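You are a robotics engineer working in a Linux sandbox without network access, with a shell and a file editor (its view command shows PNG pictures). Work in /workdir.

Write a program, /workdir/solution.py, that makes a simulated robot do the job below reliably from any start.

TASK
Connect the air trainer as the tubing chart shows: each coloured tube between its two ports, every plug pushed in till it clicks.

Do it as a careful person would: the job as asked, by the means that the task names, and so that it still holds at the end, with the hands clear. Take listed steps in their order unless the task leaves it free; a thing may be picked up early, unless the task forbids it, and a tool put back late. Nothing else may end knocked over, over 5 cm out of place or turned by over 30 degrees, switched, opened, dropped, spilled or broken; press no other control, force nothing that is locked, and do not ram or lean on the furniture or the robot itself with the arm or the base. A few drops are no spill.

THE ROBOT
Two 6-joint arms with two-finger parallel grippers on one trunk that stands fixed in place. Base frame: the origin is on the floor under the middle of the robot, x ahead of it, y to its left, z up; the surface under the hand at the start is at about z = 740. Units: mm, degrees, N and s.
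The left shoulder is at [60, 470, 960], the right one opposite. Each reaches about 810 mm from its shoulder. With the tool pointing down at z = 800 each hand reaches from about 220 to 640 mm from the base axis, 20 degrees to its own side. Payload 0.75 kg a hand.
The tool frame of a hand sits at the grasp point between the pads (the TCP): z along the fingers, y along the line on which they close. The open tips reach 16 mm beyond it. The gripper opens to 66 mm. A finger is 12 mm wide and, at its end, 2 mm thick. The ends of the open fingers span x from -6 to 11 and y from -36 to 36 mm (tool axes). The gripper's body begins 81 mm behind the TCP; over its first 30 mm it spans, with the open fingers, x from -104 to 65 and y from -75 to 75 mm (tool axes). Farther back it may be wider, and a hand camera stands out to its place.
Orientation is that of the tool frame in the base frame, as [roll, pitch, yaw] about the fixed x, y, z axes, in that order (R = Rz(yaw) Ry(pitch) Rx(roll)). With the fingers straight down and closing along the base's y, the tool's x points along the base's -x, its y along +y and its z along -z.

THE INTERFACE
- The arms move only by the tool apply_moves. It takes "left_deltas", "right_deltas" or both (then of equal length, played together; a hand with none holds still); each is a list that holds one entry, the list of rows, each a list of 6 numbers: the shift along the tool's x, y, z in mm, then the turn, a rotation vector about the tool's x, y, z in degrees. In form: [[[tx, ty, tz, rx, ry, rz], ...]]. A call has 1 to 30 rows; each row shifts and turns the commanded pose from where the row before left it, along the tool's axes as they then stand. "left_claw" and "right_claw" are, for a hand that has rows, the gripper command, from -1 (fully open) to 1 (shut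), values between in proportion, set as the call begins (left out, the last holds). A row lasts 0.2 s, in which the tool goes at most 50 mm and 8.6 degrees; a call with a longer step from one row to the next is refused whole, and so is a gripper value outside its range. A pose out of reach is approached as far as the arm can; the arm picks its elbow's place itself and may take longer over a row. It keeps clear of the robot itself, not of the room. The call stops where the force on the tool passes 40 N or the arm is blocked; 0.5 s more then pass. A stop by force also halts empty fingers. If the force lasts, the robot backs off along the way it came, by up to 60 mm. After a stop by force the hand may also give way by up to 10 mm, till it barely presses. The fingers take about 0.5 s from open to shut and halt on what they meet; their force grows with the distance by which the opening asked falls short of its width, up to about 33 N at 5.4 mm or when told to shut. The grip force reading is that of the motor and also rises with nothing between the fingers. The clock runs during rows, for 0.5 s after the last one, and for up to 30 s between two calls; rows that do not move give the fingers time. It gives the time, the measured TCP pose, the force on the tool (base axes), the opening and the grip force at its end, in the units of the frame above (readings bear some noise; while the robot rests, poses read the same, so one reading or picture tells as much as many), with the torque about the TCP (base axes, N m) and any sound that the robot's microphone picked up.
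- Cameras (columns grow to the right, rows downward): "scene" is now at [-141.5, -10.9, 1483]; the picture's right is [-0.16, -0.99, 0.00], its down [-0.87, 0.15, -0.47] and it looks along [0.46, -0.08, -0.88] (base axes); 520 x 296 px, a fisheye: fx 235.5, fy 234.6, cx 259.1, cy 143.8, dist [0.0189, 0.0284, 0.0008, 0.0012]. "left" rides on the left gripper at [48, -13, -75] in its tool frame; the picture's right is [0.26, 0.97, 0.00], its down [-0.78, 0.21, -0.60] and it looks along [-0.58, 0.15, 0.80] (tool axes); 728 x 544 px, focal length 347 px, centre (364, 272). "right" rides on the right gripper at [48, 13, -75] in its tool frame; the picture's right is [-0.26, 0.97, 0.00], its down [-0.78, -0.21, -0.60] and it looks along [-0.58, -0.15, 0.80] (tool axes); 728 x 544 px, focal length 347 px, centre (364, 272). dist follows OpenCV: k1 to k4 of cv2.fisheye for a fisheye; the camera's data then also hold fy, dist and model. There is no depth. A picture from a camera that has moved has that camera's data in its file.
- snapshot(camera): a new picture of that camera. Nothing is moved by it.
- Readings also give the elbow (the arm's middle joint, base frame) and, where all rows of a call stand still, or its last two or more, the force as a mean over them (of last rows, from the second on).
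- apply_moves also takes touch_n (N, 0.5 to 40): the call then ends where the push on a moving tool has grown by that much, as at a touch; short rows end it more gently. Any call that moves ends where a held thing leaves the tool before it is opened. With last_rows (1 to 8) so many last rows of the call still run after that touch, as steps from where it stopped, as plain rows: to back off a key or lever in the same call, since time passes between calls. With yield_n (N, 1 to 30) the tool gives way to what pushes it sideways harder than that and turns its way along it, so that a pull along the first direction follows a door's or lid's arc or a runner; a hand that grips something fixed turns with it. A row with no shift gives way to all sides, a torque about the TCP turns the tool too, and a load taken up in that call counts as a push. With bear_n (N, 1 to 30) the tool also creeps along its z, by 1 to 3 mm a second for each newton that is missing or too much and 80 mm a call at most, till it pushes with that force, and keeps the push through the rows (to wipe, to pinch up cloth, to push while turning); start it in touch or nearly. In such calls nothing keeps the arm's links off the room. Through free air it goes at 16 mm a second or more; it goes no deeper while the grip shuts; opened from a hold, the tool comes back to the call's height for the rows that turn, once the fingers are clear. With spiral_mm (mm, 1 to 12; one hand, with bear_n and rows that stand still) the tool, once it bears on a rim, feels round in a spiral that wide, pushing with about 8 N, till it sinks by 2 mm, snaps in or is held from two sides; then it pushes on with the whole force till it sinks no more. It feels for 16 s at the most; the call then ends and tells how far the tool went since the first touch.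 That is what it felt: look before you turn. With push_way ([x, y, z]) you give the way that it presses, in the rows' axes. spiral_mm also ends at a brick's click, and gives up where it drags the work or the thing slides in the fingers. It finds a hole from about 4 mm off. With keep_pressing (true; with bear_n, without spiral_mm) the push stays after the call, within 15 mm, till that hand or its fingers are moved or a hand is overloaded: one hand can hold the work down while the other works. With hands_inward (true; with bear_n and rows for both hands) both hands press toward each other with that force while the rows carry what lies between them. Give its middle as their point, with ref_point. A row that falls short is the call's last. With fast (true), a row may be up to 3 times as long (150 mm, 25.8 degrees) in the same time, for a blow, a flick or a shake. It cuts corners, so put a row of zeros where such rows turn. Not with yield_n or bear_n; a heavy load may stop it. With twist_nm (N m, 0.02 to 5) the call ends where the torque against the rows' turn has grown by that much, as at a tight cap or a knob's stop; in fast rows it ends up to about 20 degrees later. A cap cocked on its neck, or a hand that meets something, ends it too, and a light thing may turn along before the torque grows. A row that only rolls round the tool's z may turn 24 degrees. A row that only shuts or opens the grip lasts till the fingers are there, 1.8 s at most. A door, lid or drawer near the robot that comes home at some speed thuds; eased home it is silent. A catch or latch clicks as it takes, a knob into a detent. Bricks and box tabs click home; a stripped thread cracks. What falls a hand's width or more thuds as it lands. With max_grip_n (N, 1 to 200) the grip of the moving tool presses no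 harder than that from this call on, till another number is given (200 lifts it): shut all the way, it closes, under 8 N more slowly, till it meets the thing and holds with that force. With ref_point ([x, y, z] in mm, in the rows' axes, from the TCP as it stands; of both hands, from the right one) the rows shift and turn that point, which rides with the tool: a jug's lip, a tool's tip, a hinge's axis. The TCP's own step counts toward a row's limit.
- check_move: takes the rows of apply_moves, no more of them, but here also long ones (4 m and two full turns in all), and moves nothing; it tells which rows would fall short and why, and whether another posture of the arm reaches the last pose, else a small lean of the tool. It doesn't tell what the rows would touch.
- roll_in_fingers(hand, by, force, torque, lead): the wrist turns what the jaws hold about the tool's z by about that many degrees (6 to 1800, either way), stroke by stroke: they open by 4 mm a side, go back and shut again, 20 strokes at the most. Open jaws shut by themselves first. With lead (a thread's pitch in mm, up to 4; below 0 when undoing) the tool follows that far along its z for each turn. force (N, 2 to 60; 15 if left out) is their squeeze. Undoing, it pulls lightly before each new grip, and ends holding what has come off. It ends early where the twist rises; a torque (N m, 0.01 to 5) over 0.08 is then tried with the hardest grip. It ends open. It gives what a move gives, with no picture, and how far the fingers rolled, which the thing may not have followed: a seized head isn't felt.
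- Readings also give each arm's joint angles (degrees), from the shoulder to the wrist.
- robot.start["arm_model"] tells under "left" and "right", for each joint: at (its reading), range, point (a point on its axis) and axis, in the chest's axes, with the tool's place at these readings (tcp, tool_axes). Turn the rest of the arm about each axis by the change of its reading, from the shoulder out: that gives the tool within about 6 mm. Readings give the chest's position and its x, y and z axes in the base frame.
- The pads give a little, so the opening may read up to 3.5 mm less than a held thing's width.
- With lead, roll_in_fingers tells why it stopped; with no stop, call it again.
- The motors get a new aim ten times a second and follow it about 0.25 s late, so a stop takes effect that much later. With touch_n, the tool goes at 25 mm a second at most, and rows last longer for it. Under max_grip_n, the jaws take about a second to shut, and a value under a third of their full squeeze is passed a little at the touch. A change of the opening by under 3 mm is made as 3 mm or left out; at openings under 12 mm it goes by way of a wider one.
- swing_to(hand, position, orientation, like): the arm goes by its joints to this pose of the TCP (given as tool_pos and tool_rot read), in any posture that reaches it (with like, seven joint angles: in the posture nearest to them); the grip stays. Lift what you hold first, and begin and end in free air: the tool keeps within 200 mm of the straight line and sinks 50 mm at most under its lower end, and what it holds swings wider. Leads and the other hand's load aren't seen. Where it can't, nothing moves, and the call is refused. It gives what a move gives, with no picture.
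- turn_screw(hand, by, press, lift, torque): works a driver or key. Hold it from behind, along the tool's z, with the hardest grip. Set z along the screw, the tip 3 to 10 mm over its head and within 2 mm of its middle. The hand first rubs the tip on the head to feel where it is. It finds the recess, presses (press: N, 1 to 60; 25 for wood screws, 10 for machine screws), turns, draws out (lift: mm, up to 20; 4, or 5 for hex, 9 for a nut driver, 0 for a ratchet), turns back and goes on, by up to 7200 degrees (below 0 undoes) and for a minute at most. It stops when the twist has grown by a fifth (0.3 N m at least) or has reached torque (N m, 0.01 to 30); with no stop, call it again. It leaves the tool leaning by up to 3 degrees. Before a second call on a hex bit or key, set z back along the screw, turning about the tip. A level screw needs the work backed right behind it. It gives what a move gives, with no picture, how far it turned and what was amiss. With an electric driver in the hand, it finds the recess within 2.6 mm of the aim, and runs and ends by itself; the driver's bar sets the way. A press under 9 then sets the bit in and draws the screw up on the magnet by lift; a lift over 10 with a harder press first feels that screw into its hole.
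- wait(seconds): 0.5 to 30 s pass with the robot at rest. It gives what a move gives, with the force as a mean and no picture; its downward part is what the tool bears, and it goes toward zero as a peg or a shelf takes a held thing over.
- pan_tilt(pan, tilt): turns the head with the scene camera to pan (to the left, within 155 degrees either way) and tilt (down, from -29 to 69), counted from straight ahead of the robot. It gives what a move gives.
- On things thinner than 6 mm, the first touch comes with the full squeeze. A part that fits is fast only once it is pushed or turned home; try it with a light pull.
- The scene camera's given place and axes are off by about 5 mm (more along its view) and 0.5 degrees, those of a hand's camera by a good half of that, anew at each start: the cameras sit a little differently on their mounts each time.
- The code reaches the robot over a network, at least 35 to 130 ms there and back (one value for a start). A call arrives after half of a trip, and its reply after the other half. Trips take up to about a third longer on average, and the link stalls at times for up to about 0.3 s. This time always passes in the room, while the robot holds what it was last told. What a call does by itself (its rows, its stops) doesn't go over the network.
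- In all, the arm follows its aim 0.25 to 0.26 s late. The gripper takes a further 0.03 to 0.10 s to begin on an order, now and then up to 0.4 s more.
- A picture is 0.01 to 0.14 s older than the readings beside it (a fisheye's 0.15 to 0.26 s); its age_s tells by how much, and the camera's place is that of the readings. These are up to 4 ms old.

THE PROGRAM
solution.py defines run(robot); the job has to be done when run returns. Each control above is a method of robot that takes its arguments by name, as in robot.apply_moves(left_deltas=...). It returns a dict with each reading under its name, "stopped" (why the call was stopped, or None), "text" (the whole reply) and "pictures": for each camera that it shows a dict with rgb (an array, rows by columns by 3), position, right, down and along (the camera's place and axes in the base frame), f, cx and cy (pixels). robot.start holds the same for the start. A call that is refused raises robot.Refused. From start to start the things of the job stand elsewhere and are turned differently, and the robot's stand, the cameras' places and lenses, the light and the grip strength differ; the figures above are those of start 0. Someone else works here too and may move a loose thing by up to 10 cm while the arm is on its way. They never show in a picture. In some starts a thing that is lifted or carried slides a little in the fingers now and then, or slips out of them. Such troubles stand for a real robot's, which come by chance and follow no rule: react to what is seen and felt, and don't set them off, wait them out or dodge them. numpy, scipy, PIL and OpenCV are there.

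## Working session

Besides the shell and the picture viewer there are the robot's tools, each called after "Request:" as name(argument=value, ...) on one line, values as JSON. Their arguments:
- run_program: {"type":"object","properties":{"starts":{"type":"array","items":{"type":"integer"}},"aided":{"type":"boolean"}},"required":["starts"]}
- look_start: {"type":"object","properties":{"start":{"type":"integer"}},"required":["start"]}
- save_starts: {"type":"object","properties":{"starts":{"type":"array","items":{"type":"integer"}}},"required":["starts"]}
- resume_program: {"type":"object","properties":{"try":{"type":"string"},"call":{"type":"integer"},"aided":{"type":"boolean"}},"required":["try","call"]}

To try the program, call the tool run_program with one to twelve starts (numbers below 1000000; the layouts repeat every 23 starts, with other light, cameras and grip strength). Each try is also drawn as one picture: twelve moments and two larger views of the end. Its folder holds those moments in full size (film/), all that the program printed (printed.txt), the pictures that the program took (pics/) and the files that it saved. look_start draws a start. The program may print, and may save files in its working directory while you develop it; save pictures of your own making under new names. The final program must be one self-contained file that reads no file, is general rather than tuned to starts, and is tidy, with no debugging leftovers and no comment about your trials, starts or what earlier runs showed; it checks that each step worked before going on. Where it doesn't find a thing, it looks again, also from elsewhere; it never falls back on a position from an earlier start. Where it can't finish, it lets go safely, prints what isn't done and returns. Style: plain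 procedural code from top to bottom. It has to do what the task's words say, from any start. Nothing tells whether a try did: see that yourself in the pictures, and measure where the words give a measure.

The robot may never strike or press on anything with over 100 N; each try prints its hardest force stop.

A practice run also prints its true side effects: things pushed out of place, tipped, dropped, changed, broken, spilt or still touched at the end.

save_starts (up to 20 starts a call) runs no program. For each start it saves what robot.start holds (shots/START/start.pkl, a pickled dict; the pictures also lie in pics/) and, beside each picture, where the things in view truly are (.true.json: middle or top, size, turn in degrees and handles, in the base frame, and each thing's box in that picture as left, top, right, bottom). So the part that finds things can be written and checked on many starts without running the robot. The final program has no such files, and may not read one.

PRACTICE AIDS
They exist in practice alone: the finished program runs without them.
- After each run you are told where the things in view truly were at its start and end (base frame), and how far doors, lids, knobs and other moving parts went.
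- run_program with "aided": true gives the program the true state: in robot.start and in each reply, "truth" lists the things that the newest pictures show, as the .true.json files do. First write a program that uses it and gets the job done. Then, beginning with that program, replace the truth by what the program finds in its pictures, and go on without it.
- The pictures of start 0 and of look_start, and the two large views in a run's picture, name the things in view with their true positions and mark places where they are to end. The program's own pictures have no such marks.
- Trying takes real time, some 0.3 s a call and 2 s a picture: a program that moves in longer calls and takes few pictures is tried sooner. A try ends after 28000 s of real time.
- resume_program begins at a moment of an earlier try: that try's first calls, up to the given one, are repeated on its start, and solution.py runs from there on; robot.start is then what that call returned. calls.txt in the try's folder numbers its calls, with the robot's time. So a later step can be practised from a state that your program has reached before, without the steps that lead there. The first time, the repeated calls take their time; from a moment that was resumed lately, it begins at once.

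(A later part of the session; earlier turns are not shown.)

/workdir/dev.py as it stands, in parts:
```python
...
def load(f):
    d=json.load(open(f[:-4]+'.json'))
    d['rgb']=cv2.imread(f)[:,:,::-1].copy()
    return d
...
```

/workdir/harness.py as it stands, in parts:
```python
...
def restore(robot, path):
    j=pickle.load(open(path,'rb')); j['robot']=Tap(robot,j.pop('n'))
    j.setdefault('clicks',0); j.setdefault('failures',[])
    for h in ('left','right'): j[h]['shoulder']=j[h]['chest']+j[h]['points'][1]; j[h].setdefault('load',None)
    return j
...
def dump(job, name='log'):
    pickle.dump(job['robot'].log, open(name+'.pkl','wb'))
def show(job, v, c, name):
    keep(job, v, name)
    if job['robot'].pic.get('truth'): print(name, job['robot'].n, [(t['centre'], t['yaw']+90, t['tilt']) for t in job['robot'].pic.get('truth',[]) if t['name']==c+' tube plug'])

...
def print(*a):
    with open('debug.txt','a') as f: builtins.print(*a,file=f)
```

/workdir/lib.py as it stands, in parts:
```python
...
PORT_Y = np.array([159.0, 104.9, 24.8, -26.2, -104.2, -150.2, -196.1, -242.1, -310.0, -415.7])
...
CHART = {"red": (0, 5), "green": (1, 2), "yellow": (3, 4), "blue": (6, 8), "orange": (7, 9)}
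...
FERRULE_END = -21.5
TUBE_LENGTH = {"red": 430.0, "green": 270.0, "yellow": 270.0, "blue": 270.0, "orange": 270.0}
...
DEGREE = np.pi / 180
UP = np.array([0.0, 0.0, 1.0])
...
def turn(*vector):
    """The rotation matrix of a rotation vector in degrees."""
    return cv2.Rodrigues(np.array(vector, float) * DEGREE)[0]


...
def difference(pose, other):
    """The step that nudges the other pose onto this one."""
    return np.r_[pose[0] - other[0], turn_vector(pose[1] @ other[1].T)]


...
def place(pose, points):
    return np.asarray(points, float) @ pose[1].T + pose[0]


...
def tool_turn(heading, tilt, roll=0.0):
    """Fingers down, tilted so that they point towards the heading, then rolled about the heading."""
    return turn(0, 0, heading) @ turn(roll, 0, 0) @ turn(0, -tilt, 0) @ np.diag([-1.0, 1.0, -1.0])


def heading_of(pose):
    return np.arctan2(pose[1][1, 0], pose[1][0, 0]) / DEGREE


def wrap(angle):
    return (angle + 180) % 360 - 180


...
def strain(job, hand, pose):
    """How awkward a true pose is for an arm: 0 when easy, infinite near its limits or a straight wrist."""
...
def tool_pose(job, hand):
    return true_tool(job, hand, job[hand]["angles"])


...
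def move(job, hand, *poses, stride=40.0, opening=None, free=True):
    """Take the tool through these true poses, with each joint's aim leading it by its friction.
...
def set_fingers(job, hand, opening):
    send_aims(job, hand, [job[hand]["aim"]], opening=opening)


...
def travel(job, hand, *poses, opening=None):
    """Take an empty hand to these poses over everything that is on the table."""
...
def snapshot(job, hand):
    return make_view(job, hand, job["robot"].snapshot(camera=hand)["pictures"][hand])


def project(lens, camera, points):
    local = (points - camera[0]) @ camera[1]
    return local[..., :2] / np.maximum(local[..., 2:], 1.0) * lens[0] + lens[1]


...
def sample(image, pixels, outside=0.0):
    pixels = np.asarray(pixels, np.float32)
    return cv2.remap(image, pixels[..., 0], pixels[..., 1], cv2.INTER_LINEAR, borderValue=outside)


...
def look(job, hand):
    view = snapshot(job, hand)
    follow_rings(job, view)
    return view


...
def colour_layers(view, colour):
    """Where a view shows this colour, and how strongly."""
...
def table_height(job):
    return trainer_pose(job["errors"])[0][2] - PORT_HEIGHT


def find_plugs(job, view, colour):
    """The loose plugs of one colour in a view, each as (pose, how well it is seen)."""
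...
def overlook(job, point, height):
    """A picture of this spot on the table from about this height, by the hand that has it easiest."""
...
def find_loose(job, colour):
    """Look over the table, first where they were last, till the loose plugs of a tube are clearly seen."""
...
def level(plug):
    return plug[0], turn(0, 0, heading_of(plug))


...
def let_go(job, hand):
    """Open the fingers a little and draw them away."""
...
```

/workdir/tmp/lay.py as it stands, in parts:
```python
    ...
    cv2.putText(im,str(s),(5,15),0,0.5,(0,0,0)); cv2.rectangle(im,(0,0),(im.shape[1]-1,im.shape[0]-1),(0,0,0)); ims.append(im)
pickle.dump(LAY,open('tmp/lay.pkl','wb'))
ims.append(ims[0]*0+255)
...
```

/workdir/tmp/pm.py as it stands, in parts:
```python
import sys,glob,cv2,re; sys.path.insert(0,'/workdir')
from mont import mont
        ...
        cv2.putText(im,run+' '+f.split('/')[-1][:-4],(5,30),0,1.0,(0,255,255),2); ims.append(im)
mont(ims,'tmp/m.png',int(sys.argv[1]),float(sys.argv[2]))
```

```bash
cd /workdir && cat > tmp/drawlay.py <<'EOF'
import pickle,cv2,numpy as np,sys; sys.path.insert(0,'/workdir')
from lib import *
L=pickle.load(open('tmp/lay.pkl','rb'))
C={'red':(0,0,220),'green':(0,160,0),'yellow':(0,210,230),'blue':(220,80,0),'orange':(0,130,255)}
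S=0.3
def px(p): return (int((560-p[1])*S),int((600-p[0])*S))
def U(a,ha,b,hb,length):
    da=np.array([np.cos(ha*DEGREE),np.sin(ha*DEGREE)]); db=np.array([np.cos(hb*DEGREE),np.sin(hb*DEGREE)])
    a=np.array(a[:2])-24.5*da; b=np.array(b[:2])-24.5*db; t=np.linspace(0,1,40)[:,None]
    for k in range(20,400,2):
        P=(1-t)**3*a+3*t*(1-t)**2*(a-k*da)+3*t*t*(1-t)*(b-k*db)+t**3*b
        if np.linalg.norm(np.diff(P,axis=0),axis=1).sum()>length: break
    return P
ims=[]
for s in range(23):
    l=L[s]; im=np.full((int(420*S),int(1080*S),3),255,np.uint8)
    fx,by=l['port']
    cv2.line(im,px((200,560)),px((200,-520)),(0,0,0)); cv2.line(im,px((fx,by+215)),px((fx,by-540)),(0,0,0)); cv2.line(im,px((200,0)),px((220,0)),(0,0,0))
    for c in C:
        a,b=[(fx-10,by+PORT_Y[p]) for p in CHART[c]]
        P=U(a,0,b,0,TUBE_LENGTH[c]-10)
        cv2.polylines(im,[np.array([px(p) for p in P])],False,tuple(int(0.35*v+165) for v in C[c]),1,cv2.LINE_AA)
    for c in C:
        pl=l['plugs'][c]
        for p,h in pl:
            d=np.array([np.cos(h*DEGREE),np.sin(h*DEGREE)]); cv2.line(im,px(np.array(p[:2])-20*d),px(np.array(p[:2])+20*d),C[c],4)
        if len(pl)==2: cv2.polylines(im,[np.array([px(p) for p in U(*pl[0],*pl[1],TUBE_LENGTH[c])])],False,C[c],2,cv2.LINE_AA)
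    cv2.putText(im,str(s),(3,14),0,0.5,(0,0,0),1); cv2.rectangle(im,(0,0),(im.shape[1]-1,im.shape[0]-1),(150,150,150)); ims.append(im)
ims.append(ims[0]*0+255)
cv2.imwrite('tmp/m.png',np.vstack([np.hstack(ims[r:r+4]) for r in range(0,24,4)]))
EOF
python3 tmp/drawlay.py
```

```text
Traceback (most recent call last):
  File "/workdir/tmp/drawlay.py", line 17, in <module>
    fx,by=l['port']
          ~^^^^^^^^
KeyError: 'port'
```

View /workdir/tmp/m.png

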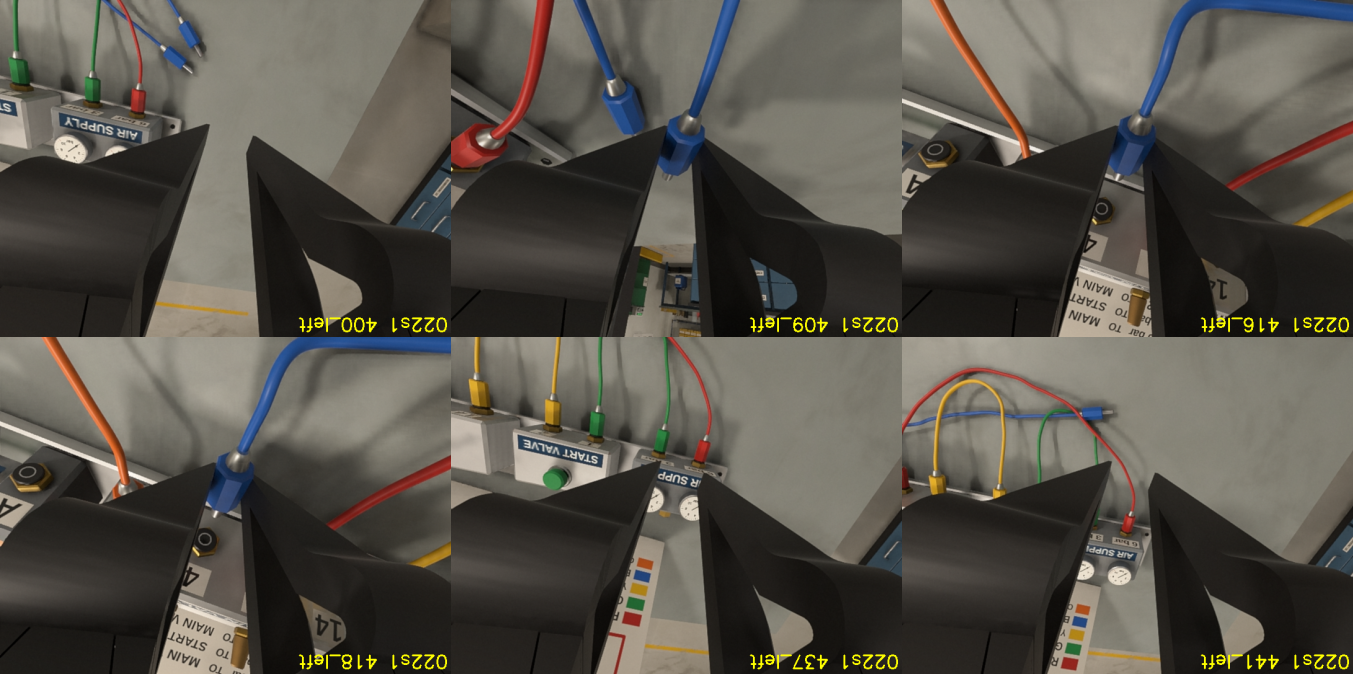

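```bash
cd /workdir && python3 - <<'EOF'
import pickle
L=pickle.load(open('tmp/lay.pkl','rb')); print({s:L[s].get('port') for s in L})
EOF
sed -i "s/fx,by=l\['port'\]/fx,by=l.get('port',{1:(519,213)}.get(s,(519,163)))/" tmp/drawlay.py; python3 tmp/drawlay.py && echo ok
```

```text
{0: (519.0, 63.0), 1: None, 2: (519.0, 113.0), 3: (569.0, 63.0), 4: (519.0, 163.0), 5: (519.0, 213.0), 6: (519.0, 63.0), 7: (519.0, 163.0), 8: None, 9: (569.0, 213.0), 10: (519.0, 113.0), 11: (519.0, 163.0), 12: (519.0, 113.0), 13: (519.0, 163.0), 14: (519.0, 113.0), 15: (519.0, 113.0), 16: None, 17: (469.0, 213.0), 18: (519.0, 213.0), 19: (519.0, 63.0), 20: (519.0, 113.0), 21: (519.0, 263.0), 22: (519.0, 213.0)}
ok
```

View /workdir/tmp/m.png

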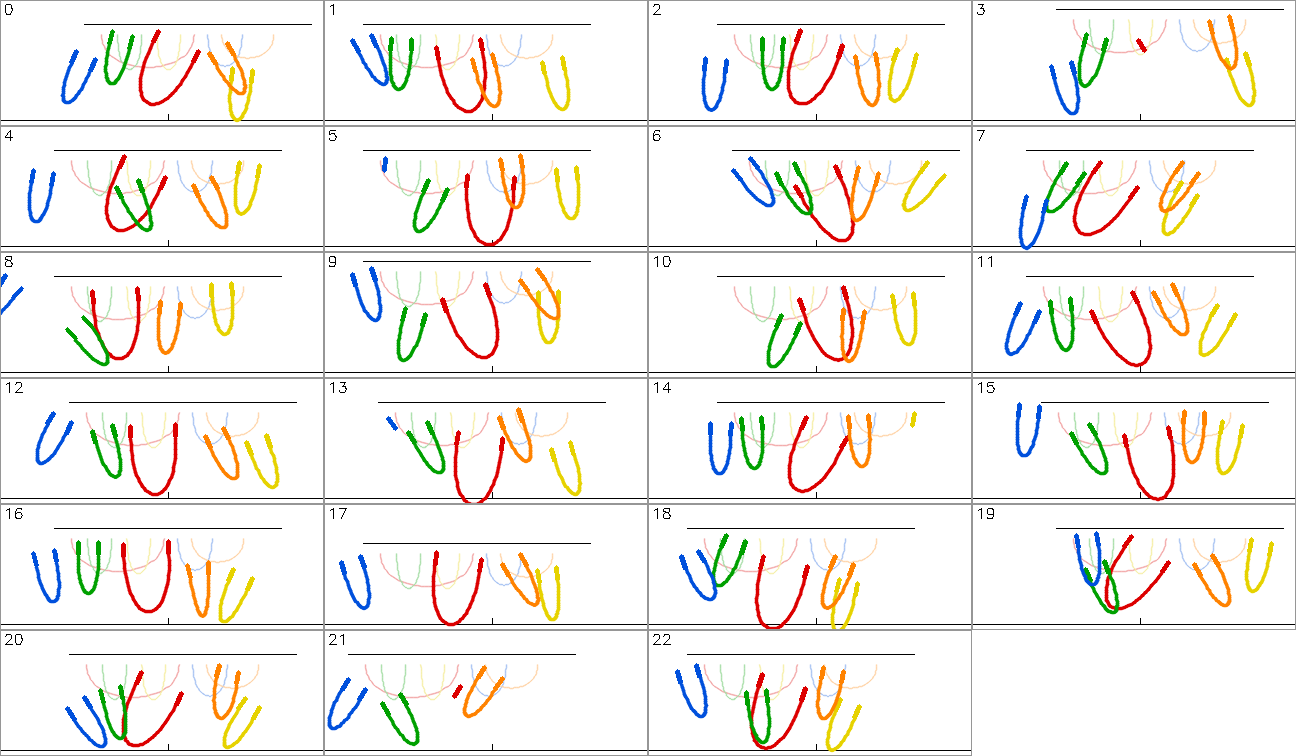

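```bash
cd /workdir && ls runs/022_start1/c*.pkl | sed 's/.*\///' | sort -V | tr '\n' ' '; cat > solution.py <<'EOF'
import sys
sys.path.insert(0, '/workdir')
import lib
from lib import *
from harness import *

def trace_tube(job, view, colour, point, heading, length):
    ridge = cv2.GaussianBlur(colour_layers(view, colour)[0], (0, 0), 2.0)
    kinks, bends = (each.ravel()[:, None] for each in np.meshgrid(np.arange(-20, 21, 4.0), np.arange(-6, 6.1, 1.0)))
    path = []
    while len(path) < length / 4:
        headings = heading + kinks + bends * np.arange(12)
        steps = 2 * np.stack([np.cos(headings * DEGREE), np.sin(headings * DEGREE), 0 * headings], -1)
        arcs = point + steps.cumsum(axis=1)
        fits = sample(ridge, project(view["lens"], view["camera"], arcs)).mean(axis=1)
        best = np.argmax(fits - (kinks[:, 0] / 80) ** 2 - (bends[:, 0] / 25) ** 2)
        if fits[best] < 0.3:
            break
        point, heading = arcs[best, 1], headings[best, 1]
        path.append((point, turn(0, 0, heading)))
    return path

def shift_tube(job, hand, colour, land, way):
    plugs = find_loose(job, colour)
    print([(p[0], heading_of(p)) for p in plugs])
    plug = level(plugs[0])
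    view = overlook(job, place(plug, [-90, 0, 0]), 300.0)
    start = place(plug, [FERRULE_END - 2, 0, 0]); start[2] = table_height(job) + 3
    path = trace_tube(job, view, colour, start, heading_of(plug) + 180, 300)
    show(job, view, colour, 'trace')
    print(len(path), [(p[0][:2].round(), round(heading_of(p))) for p in path[::6]])
    spot = path[33]
    opts = [(strain(job, hand, (spot[0] + [0,0,12], tool_turn(heading_of(spot) + flip, tilt))) + abs(tilt)/15 + abs(wrap(heading_of(spot)+flip))/200, flip, tilt) for flip in (0,180) for tilt in (0,15,-15)]
    print(opts)
    _, flip, tilt = min(opts)
    def tool_at(spot, z=0):
        R = tool_turn(heading_of(spot) + flip, tilt)
        return np.r_[spot[0][:2], table_height(job) + z] + UP * 5 * abs(np.sin(tilt*DEGREE)) - R @ [3.0, 0, 15.5], R
    travel(job, hand, tool_at(spot, 90), tool_at(spot, 48), opening=22)
    view = look(job, hand); show(job, view, colour, 'pinch')
    p2 = trace_tube(job, view, colour, path[28][0], heading_of(path[28]), 40)
    spot2 = min(p2, key=lambda p: np.linalg.norm(p[0]-spot[0]))
    print('pinch', spot[0], heading_of(spot), spot2[0], heading_of(spot2)); spot = spot2
    move(job, hand, tool_at(spot, 30), tool_at(spot, 18), stride=15.0)
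    for z in (7, 0.5, 0):
        move(job, hand, tool_at(spot, z), stride=10.0, free=z > 3)
        print('  miss', difference(tool_pose(job, hand), tool_at(spot, 0)), job[hand]['force'])
    set_fingers(job, hand, 0)
    print('shut', job[hand]['opening'])
    move(job, hand, tool_at(spot, 60), tool_at(spot, 230), stride=25)
    print('up', job[hand]['opening'], job[hand]['force'])
    show(job, look(job, hand), colour, 'up'); job['robot'].snapshot(camera='scene')
    h0 = heading_of(spot)
    h1 = way + 90 if abs(wrap(h0 - way - 90)) < 90 else way - 90
    d = np.array([np.cos(way*DEGREE), np.sin(way*DEGREE), 0])
    def at(back, z): return tool_at((np.array(land) - back * d, turn(0, 0, h1)), z)
    print('strains', [strain(job, hand, at(*a)) for a in ((0,230),(0,170),(160,2))])
    move(job, hand, at(0, 230), stride=30)
    move(job, hand, at(0, 175), stride=20)
    show(job, look(job, hand), colour, 'over')
    move(job, hand, at(10,160), at(50, 125), at(90, 85), stride=15)
    show(job, look(job, hand), colour, 'half')
    move(job, hand, at(130, 45), at(165, 4), stride=15, free=False)
    let_go(job, hand)
    view = overlook(job, np.array(land) - 70 * d, 300.0); show(job, view, colour, 'laid')
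    print([(p[0], heading_of(p), q) for p, q in find_plugs(job, view, colour)])
    job['plugs'][colour] = find_plugs(job, view, colour)

def run(robot):
    job = restore(robot, '/workdir/runs/022_start1/c259.pkl')
    try:
        shift_tube(job, 'right', 'yellow', (410, 10, 0), 10)
        shift_tube(job, 'left', 'yellow', (440, 150, 0), 0)
        shift_tube(job, 'left', 'blue', (410, 0, 0), -10)
    finally:
        dump(job)
EOF
grep -n "checkpoint" runs/022_start1/debug.txt | sed -n 7,9p
```

```text
c37.pkl c68.pkl c99.pkl c129.pkl c162.pkl c207.pkl c228.pkl c259.pkl c278.pkl c316.pkl c354.pkl c389.pkl c414.pkl c416.pkl c439.pkl c442.pkl c467.pkl c470.pkl c490.pkl c494.pkl c518.pkl c522.pkl c551.pkl c555.pkl c581.pkl c591.pkl c620.pkl c674.pkl c727.pkl c780.pkl c833.pkl c897.pkl c921.pkl c932.pkl c944.pkl 104:checkpoint c228 at call 228
121:checkpoint c259 at call 259
130:checkpoint c278 at call 278
```

```bash
cd /workdir && ls && wc -l src/*.py && cat solution.py
```

```text
__pycache__
ba1.py
ba2.py
ba3.py
base0.py
build.sh
dev.py
dev_solution.py
fing.py
fr1.py
harness.py
kin1.py
lib.py
mont.py
pics
runs
shots
solution.py
src
start0
summ.sh
tmp
   53 src/a_head.py
  178 src/b_geom.py
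  101 src/c_move.py
  389 src/d_see.py
   90 src/e_survey.py
  147 src/f_plan.py
  225 src/g_act.py
  146 src/h_job.py
 1329 total
import sys
sys.path.insert(0, '/workdir')
import lib
from lib import *
from harness import *

def trace_tube(job, view, colour, point, heading, length):
    ridge = cv2.GaussianBlur(colour_layers(view, colour)[0], (0, 0), 2.0)
    kinks, bends = (each.ravel()[:, None] for each in np.meshgrid(np.arange(-20, 21, 4.0), np.arange(-6, 6.1, 1.0)))
    path = []
    while len(path) < length / 4:
        headings = heading + kinks + bends * np.arange(12)
        steps = 2 * np.stack([np.cos(headings * DEGREE), np.sin(headings * DEGREE), 0 * headings], -1)
        arcs = point + steps.cumsum(axis=1)
        fits = sample(ridge, project(view["lens"], view["camera"], arcs)).mean(axis=1)
        best = np.argmax(fits - (kinks[:, 0] / 80) ** 2 - (bends[:, 0] / 25) ** 2)
        if fits[best] < 0.3:
            break
        point, heading = arcs[best, 1], headings[best, 1]
        path.append((point, turn(0, 0, heading)))
    return path

def shift_tube(job, hand, colour, land, way):
    plugs = find_loose(job, colour)
    print([(p[0], heading_of(p)) for p in plugs])
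    plug = level(plugs[0])
    view = overlook(job, place(plug, [-90, 0, 0]), 300.0)
    start = place(plug, [FERRULE_END - 2, 0, 0]); start[2] = table_height(job) + 3
    path = trace_tube(job, view, colour, start, heading_of(plug) + 180, 300)
    show(job, view, colour, 'trace')
    print(len(path), [(p[0][:2].round(), round(heading_of(p))) for p in path[::6]])
    spot = path[33]
    opts = [(strain(job, hand, (spot[0] + [0,0,12], tool_turn(heading_of(spot) + flip, tilt))) + abs(tilt)/15 + abs(wrap(heading_of(spot)+flip))/200, flip, tilt) for flip in (0,180) for tilt in (0,15,-15)]
    print(opts)
    _, flip, tilt = min(opts)
    def tool_at(spot, z=0):
        R = tool_turn(heading_of(spot) + flip, tilt)
        return np.r_[spot[0][:2], table_height(job) + z] + UP * 5 * abs(np.sin(tilt*DEGREE)) - R @ [3.0, 0, 15.5], R
    travel(job, hand, tool_at(spot, 90), tool_at(spot, 48), opening=22)
    view = look(job, hand); show(job, view, colour, 'pinch')
    p2 = trace_tube(job, view, colour, path[28][0], heading_of(path[28]), 40)
    spot2 = min(p2, key=lambda p: np.linalg.norm(p[0]-spot[0]))
    print('pinch', spot[0], heading_of(spot), spot2[0], heading_of(spot2)); spot = spot2
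    move(job, hand, tool_at(spot, 30), tool_at(spot, 18), stride=15.0)
    for z in (7, 0.5, 0):
        move(job, hand, tool_at(spot, z), stride=10.0, free=z > 3)
        print('  miss', difference(tool_pose(job, hand), tool_at(spot, 0)), job[hand]['force'])
    set_fingers(job, hand, 0)
    print('shut', job[hand]['opening'])
    move(job, hand, tool_at(spot, 60), tool_at(spot, 230), stride=25)
    print('up', job[hand]['opening'], job[hand]['force'])
    show(job, look(job, hand), colour, 'up'); job['robot'].snapshot(camera='scene')
    h0 = heading_of(spot)
    h1 = way + 90 if abs(wrap(h0 - way - 90)) < 90 else way - 90
    d = np.array([np.cos(way*DEGREE), np.sin(way*DEGREE), 0])
    def at(back, z): return tool_at((np.array(land) - back * d, turn(0, 0, h1)), z)
    print('strains', [strain(job, hand, at(*a)) for a in ((0,230),(0,170),(160,2))])
    move(job, hand, at(0, 230), stride=30)
    move(job, hand, at(0, 175), stride=20)
    show(job, look(job, hand), colour, 'over')
    move(job, hand, at(10,160), at(50, 125), at(90, 85), stride=15)
    show(job, look(job, hand), colour, 'half')
    move(job, hand, at(130, 45), at(165, 4), stride=15, free=False)
    let_go(job, hand)
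    view = overlook(job, np.array(land) - 70 * d, 300.0); show(job, view, colour, 'laid')
    print([(p[0], heading_of(p), q) for p, q in find_plugs(job, view, colour)])
    job['plugs'][colour] = find_plugs(job, view, colour)

def run(robot):
    job = restore(robot, '/workdir/runs/022_start1/c259.pkl')
    try:
        shift_tube(job, 'right', 'yellow', (410, 10, 0), 10)
        shift_tube(job, 'left', 'yellow', (440, 150, 0), 0)
        shift_tube(job, 'left', 'blue', (410, 0, 0), -10)
    finally:
        dump(job)
```

```bash
cd /workdir && cat src/a_head.py src/b_geom.py src/c_move.py
```

```text
"""Connect the air trainer as its tubing chart shows.

Each arm's errors are measured from the rings of the ports, the plugs are found by their colour and
outline, and each plug is carried to its port, lined up by sight and pushed in till it clicks.
Units are mm, degrees and N. A pose is a pair (position, rotation matrix) in the base frame.
"""
import itertools

import cv2
import numpy as np
from scipy import ndimage

HANDS = ("left", "right")
JOINTS = [0, 1, 3, 4, 5, 6]
HAND_LENGTH = 200.0
UPPER_ARM_BEND = 11.24

# The trainer: its ports in a row from left to right, and how far left of its button each lies.
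PORTS = ("AIR SUPPLY 6 bar", "AIR SUPPLY 3 bar", "START VALVE 1", "START VALVE 2", "MAIN VALVE 14",
         "MAIN VALVE 1", "MAIN VALVE 4", "MAIN VALVE 2", "CYLINDER A", "CYLINDER B")
PORT_Y = np.array([159.0, 104.9, 24.8, -26.2, -104.2, -150.2, -196.1, -242.1, -310.0, -415.7])
PORT_HEIGHT = 40.0
RING_RADIUS = 3.75
TABLE_Z = 740.0
CHART = {"red": (0, 5), "green": (1, 2), "yellow": (3, 4), "blue": (6, 8), "orange": (7, 9)}
ORDER = ("green", "red", "orange", "yellow", "blue")

# A plug: its x runs from the middle of the eight-sided body towards the nipple.
PLUG_RADIUS = 7.5
BODY_END = 13.0
NIPPLE_END = 27.5
FERRULE_END = -21.5
TUBE_LENGTH = {"red": 430.0, "green": 270.0, "yellow": 270.0, "blue": 270.0, "orange": 270.0}
HUES = {"red": (-14, 2, 11), "orange": (12, 22, 35), "yellow": (36, 46, 62),
        "green": (115, 138, 160), "blue": (205, 218, 235)}

# What may be wrong: the trainer's place and turn, then for each arm the zeros of its joints and the
# shifts and turns of its base and its camera. SLACK is what is left over in a single picture.
TRAINER_DOUBT = [150.0, 250.0, 2.0, 2.0]
ARM_DOUBT = [1.5, 1.2, 1.8, 3.5, 2.5, 2.0, 3.0, 3.0, 3.0, 0.4, 0.4, 0.4, 0.6, 0.6, 0.8, 0.25, 0.25, 0.25]
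DOUBT = np.array(TRAINER_DOUBT + 2 * ARM_DOUBT)
SLACK = np.array([0.35, 0.35, 0.45, 0.08, 0.08, 0.08])
ERRORS_OF = {"left": slice(4, 22), "right": slice(22, 40)}

# How far each joint's aim must lead it before it slides.
FRICTION = np.array([0.31, 0.75, 0.48, 0.13, 0.14, 0.26])

# The joints' stiffness in N mm for a degree, and the most by which an aim may lead the first joint.
STIFFNESS = np.array([1260.0, 3500.0, 3500.0, 800.0, 1050.0, 190.0])
LONGEST_LEAD = 6.0

DEGREE = np.pi / 180
UP = np.array([0.0, 0.0, 1.0])


# ---------------------------------------------------------------- geometry

def turn(*vector):
    """The rotation matrix of a rotation vector in degrees."""
    return cv2.Rodrigues(np.array(vector, float) * DEGREE)[0]


def turn_vector(rotation):
    return cv2.Rodrigues(rotation)[0][:, 0] / DEGREE


def compose(first, second):
    return first[0] + first[1] @ second[0], first[1] @ second[1]


def invert(pose):
    return -pose[1].T @ pose[0], pose[1].T


def nudge(pose, step):
    """The pose after a shift and a turn about its own origin, both in outer axes."""
    return pose[0] + step[:3], turn(*step[3:]) @ pose[1]


def difference(pose, other):
    """The step that nudges the other pose onto this one."""
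    return np.r_[pose[0] - other[0], turn_vector(pose[1] @ other[1].T)]


def shifted(pose, x=0.0, y=0.0, z=0.0):
    return pose[0] + np.array([x, y, z]), pose[1]


def place(pose, points):
    return np.asarray(points, float) @ pose[1].T + pose[0]


def square_up(matrix):
    left, _, right = np.linalg.svd(matrix)
    return left @ right


def tool_turn(heading, tilt, roll=0.0):
    """Fingers down, tilted so that they point towards the heading, then rolled about the heading."""
    return turn(0, 0, heading) @ turn(roll, 0, 0) @ turn(0, -tilt, 0) @ np.diag([-1.0, 1.0, -1.0])


def heading_of(pose):
    return np.arctan2(pose[1][1, 0], pose[1][0, 0]) / DEGREE


def wrap(angle):
    return (angle + 180) % 360 - 180


# ---------------------------------------------------------------- the arms' geometry

def chain(arm, angles):
    """The tool's pose at these joint angles, with the axis of each joint and a point on it."""
    rotation, shift = np.eye(3), arm["chest"]
    axes, points = np.empty((6, 3)), np.empty((6, 3))
    for k in range(6):
        axis, point = arm["axes"][k], arm["points"][k]
        axes[k], points[k] = rotation @ axis, rotation @ point + shift
        rotation = rotation @ cv2.Rodrigues(axis * ((angles[k] - arm["zero"][k]) * DEGREE))[0]
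        shift = points[k] - rotation @ point
    return compose((shift, rotation), arm["tool"]), axes, points


def twists(axes, points, position):
    """How a frame at this position shifts and turns for one degree about each of the axes."""
    return np.vstack([np.cross(axes, position - points).T * DEGREE, axes.T])


def solve_joints(arm, pose, angles):
    """The joint angles near the given ones that read as this pose."""
    weight = np.array([1.0, 1.0, 1.0, 3.0, 3.0, 3.0])
    for _ in range(25):
        tool, axes, points = chain(arm, angles)
        miss = difference(pose, tool) * weight
        if np.abs(miss).max() < 0.02:
            break
        slope = twists(axes, points, tool[0]) * weight[:, None]
        step = np.linalg.solve(slope.T @ slope + 1e-3 * np.eye(6), slope.T @ miss)
        angles = angles + step * min(1.0, 20 / np.abs(step).max())
    return angles


def base_error(arm, errors):
    """The transform from where the arm's base is said to be to where it is."""
    rotation = turn(*errors[9:12])
    return arm["shoulder"] + errors[6:9] - rotation @ arm["shoulder"], rotation


def true_tool(job, hand, angles):
    arm, errors = job[hand], job["errors"][ERRORS_OF[hand]]
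    return compose(base_error(arm, errors), chain(arm, angles + errors[:6])[0])


def posture(job, hand, pose):
    """The joint angles for a true pose, with the elbow up and the wrist bent down. None if out of reach."""
    arm = job[hand]
    pose = compose(invert(base_error(arm, job["errors"][ERRORS_OF[hand]])), pose)
    upper, fore = np.linalg.norm(arm["points"][[2, 4]] - arm["points"][[1, 2]], axis=1)
    x, y, z = pose[0] - HAND_LENGTH * pose[1][:, 2] - arm["shoulder"]
    far = np.sqrt(x * x + y * y + z * z)
    if not 150 < far < upper + fore - 3:
        return None
    swing, slope = np.arctan2(y, x) / DEGREE, np.arccos(z / far) / DEGREE
    shoulder = slope - np.arccos((upper ** 2 + far ** 2 - fore ** 2) / (2 * upper * far)) / DEGREE - UPPER_ARM_BEND
    forearm = slope + np.arccos((fore ** 2 + far ** 2 - upper ** 2) / (2 * fore * far)) / DEGREE
    wrist = (turn(0, 0, swing) @ turn(0, forearm, 0)).T @ pose[1]
    roll, bend, spin = np.array([np.arctan2(wrist[1, 2], wrist[0, 2]), np.arccos(min(wrist[2, 2], 1.0)),
                                 np.arctan2(wrist[2, 1], -wrist[2, 0])]) / DEGREE
    way = np.sign(arm["axes"][0][2])
    return np.array([way * swing, shoulder, forearm - shoulder, way * roll, bend, way * spin])


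def strain(job, hand, pose):
    """How awkward a true pose is for an arm: 0 when easy, infinite near its limits or a straight wrist."""
    angles = posture(job, hand, pose)
    if angles is None:
        return np.inf
    _, shoulder, elbow, roll, bend, spin = angles - job["errors"][ERRORS_OF[hand]][:6]
    excess = np.array([(shoulder - 54) / 13, (55 - elbow) / 25, (elbow - 135) / 20, (abs(roll) - 60) / 60,
                       (28 - bend) / 18, (bend - 105) / 15, (abs(spin) - 140) / 28])
    return np.inf if excess.max() > 1 else 6 * np.sum(np.maximum(excess, 0) ** 2)


def joints_for(job, hand, pose):
    """The joint readings at which the tool truly has this pose."""
    arm, errors = job[hand], job["errors"][ERRORS_OF[hand]]
    angles = posture(job, hand, pose)
    if angles is None:
        raise RuntimeError(f"the {hand} arm can't reach {np.round(pose[0])}")
    return solve_joints(arm, compose(invert(base_error(arm, errors)), pose), angles) - errors[:6]


def true_camera(job, errors, view):
    """A view's camera pose under these errors, and how it changes with each of them."""
    arm, own = job[view["hand"]], errors[ERRORS_OF[view["hand"]]]
    tool, axes, points = chain(arm, view["angles"] + own[:6])
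    tool = compose(base_error(arm, own), tool)
    camera = compose(tool, nudge(arm["mount"], own[12:]))
    shift = np.eye(6, 3)
    slope = np.zeros((6, len(errors)))
    slope[:, ERRORS_OF[view["hand"]]] = np.hstack([
        twists(axes, points, camera[0]), shift, twists(np.eye(3), points[1], camera[0]),
        shift @ tool[1], np.roll(shift, 3, axis=0) @ tool[1]])
    return camera, slope


def read_tool(reply, hand):
    roll, pitch, yaw = reply[hand + "_tool_rot"]
    return np.array(reply[hand + "_tool_pos"], float), turn(0, 0, yaw) @ turn(0, pitch, 0) @ turn(roll, 0, 0)


def read_camera(picture):
    axes = np.array([picture["right"], picture["down"], picture["along"]], float).T
    return np.array(picture["position"], float), square_up(axes)


def describe_arm(start, hand):
    model = start["arm_model"][hand]
    axes = np.array(model["axis"], float)[JOINTS]
    tool = read_tool(start, hand)
    mount = compose(invert(tool), read_camera(start["pictures"][hand]))
    zero = np.array(model["at"], float)[JOINTS]
    arm = {"chest": np.array(start["chest position"], float), "zero": zero,
           "axes": axes / np.linalg.norm(axes, axis=1, keepdims=True), "points": np.array(model["point"], float)[JOINTS],
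           "tool": (np.array(model["tcp"], float), square_up(np.array(model["tool_axes"], float).T)),
           "read_mount": mount, "mount": mount, "drift": np.zeros(6), "opening": start[hand + "_grip_width"],
           "parked": False, "load": None}
    arm["shoulder"] = arm["chest"] + arm["points"][1]
    arm["aim"] = arm["angles"] = solve_joints(arm, tool, zero)
    return arm


# ---------------------------------------------------------------- moving

def take_readings(job, reply):
    job["clicks"] += any(sound in str(reply.get("heard")) for sound in ("snap", "click"))
    for hand in HANDS:
        arm = job[hand]
        rough = np.array(reply[hand + "_joint angles"], float)[JOINTS]
        arm["angles"] = solve_joints(arm, read_tool(reply, hand), rough)
        arm["opening"] = reply[hand + "_grip_width"]
        arm["force"] = np.array(reply[hand + "_force"], float)


def tool_pose(job, hand):
    return true_tool(job, hand, job[hand]["angles"])


def rows_between(arm, start, end, stride):
    """The rows that take the joints' aims evenly from start to end, each about a stride long at most."""
    count = int(np.abs(end - start).max() / 9) + 1
    while True:
        poses = [chain(arm, angles)[0] for angles in np.linspace(start, end, count + 1)]
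        steps = [compose(invert(pose), following) for pose, following in zip(poses, poses[1:])]
        rows = np.array([np.r_[shift, turn_vector(rotation)] for shift, rotation in steps])
        excess = (np.linalg.norm(rows.reshape(-1, 2, 3), axis=2) / [stride, 8.0]).max()
        if excess <= 1:
            return rows.tolist()
        count = int(count * excess) + 1


def send_aims(job, hand, aims, stride=40.0, opening=None):
    """Command the joints through these aims. Returns the last reply."""
    arm = job[hand]
    rows = []
    for aim in aims:
        rows += rows_between(arm, arm["aim"], aim, stride)
        arm["aim"] = aim
    claw = {} if opening is None else {hand + "_claw": float(np.clip(1 - opening / 33, -1, 1))}
    for first in range(0, len(rows), 30):
        reply = job["robot"].apply_moves(**{hand + "_deltas": [rows[first:first + 30]]}, **claw)
        take_readings(job, reply)
        if reply["stopped"]:
            arm["aim"], arm["drift"] = arm["angles"], np.zeros(6)
            break
    return reply


def move(job, hand, *poses, stride=40.0, opening=None, free=True):
    """Take the tool through these true poses, with each joint's aim leading it by its friction.

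    What a move through free air misses by is learnt for the next ones. Tells if it got through."""
    arm = job[hand]
    angles = arm["angles"]
    lead, aims = arm["aim"] - angles - arm["drift"], []
    for pose in poses:
        last, angles = angles, joints_for(job, hand, pose)
        sliding = np.clip(np.abs(angles - last) / 0.12, 0, 1)
        lead = sliding * np.sign(angles - last) * FRICTION + (1 - sliding) * np.clip(lead, -0.8 * FRICTION, 0.8 * FRICTION)
        aims.append(angles + lead + arm["drift"])
    if send_aims(job, hand, aims, stride, opening)["stopped"]:
        return False
    if free:
        arm["drift"] = np.clip(arm["drift"] + 0.35 * sliding * np.clip(angles - arm["angles"], -1, 1), -1.8, 1.8)
    return True


def set_fingers(job, hand, opening):
    send_aims(job, hand, [job[hand]["aim"]], opening=opening)


def side_of(hand):
    return 1 if hand == "left" else -1


def rise(job, hand, height):
    """Go straight up to this height over the table, leaning towards the shoulder if the arm is too short."""
    position, rotation = tool_pose(job, hand)
    for lean in (0.0, 0.02, 0.05, 0.1):
        pose = np.r_[(position + lean * (job[hand]["shoulder"] - position))[:2], table_height(job) + height], rotation
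        if pose[0][2] > position[2] + 10 and posture(job, hand, pose) is not None:
            move(job, hand, pose, stride=25.0)
            return


def park(job, hand):
    """Take a hand up and out of the other one's way."""
    if not job[hand]["parked"]:
        rise(job, hand, 130.0)
        move(job, hand, (np.array([400.0, 450.0 * side_of(hand), 1000.0]), tool_turn(0, -5)))
        job[hand]["parked"] = True


def travel(job, hand, *poses, opening=None):
    """Take an empty hand to these poses over everything that is on the table."""
    park(job, HANDS[hand == "left"])
    job[hand]["parked"] = False
    if np.linalg.norm(difference(poses[0], tool_pose(job, hand))[[0, 1, 5]]) > 25:
        rise(job, hand, 110.0)
    if not move(job, hand, *poses, opening=opening):
        raise RuntimeError(f"the {hand} hand was stopped on its way")
```

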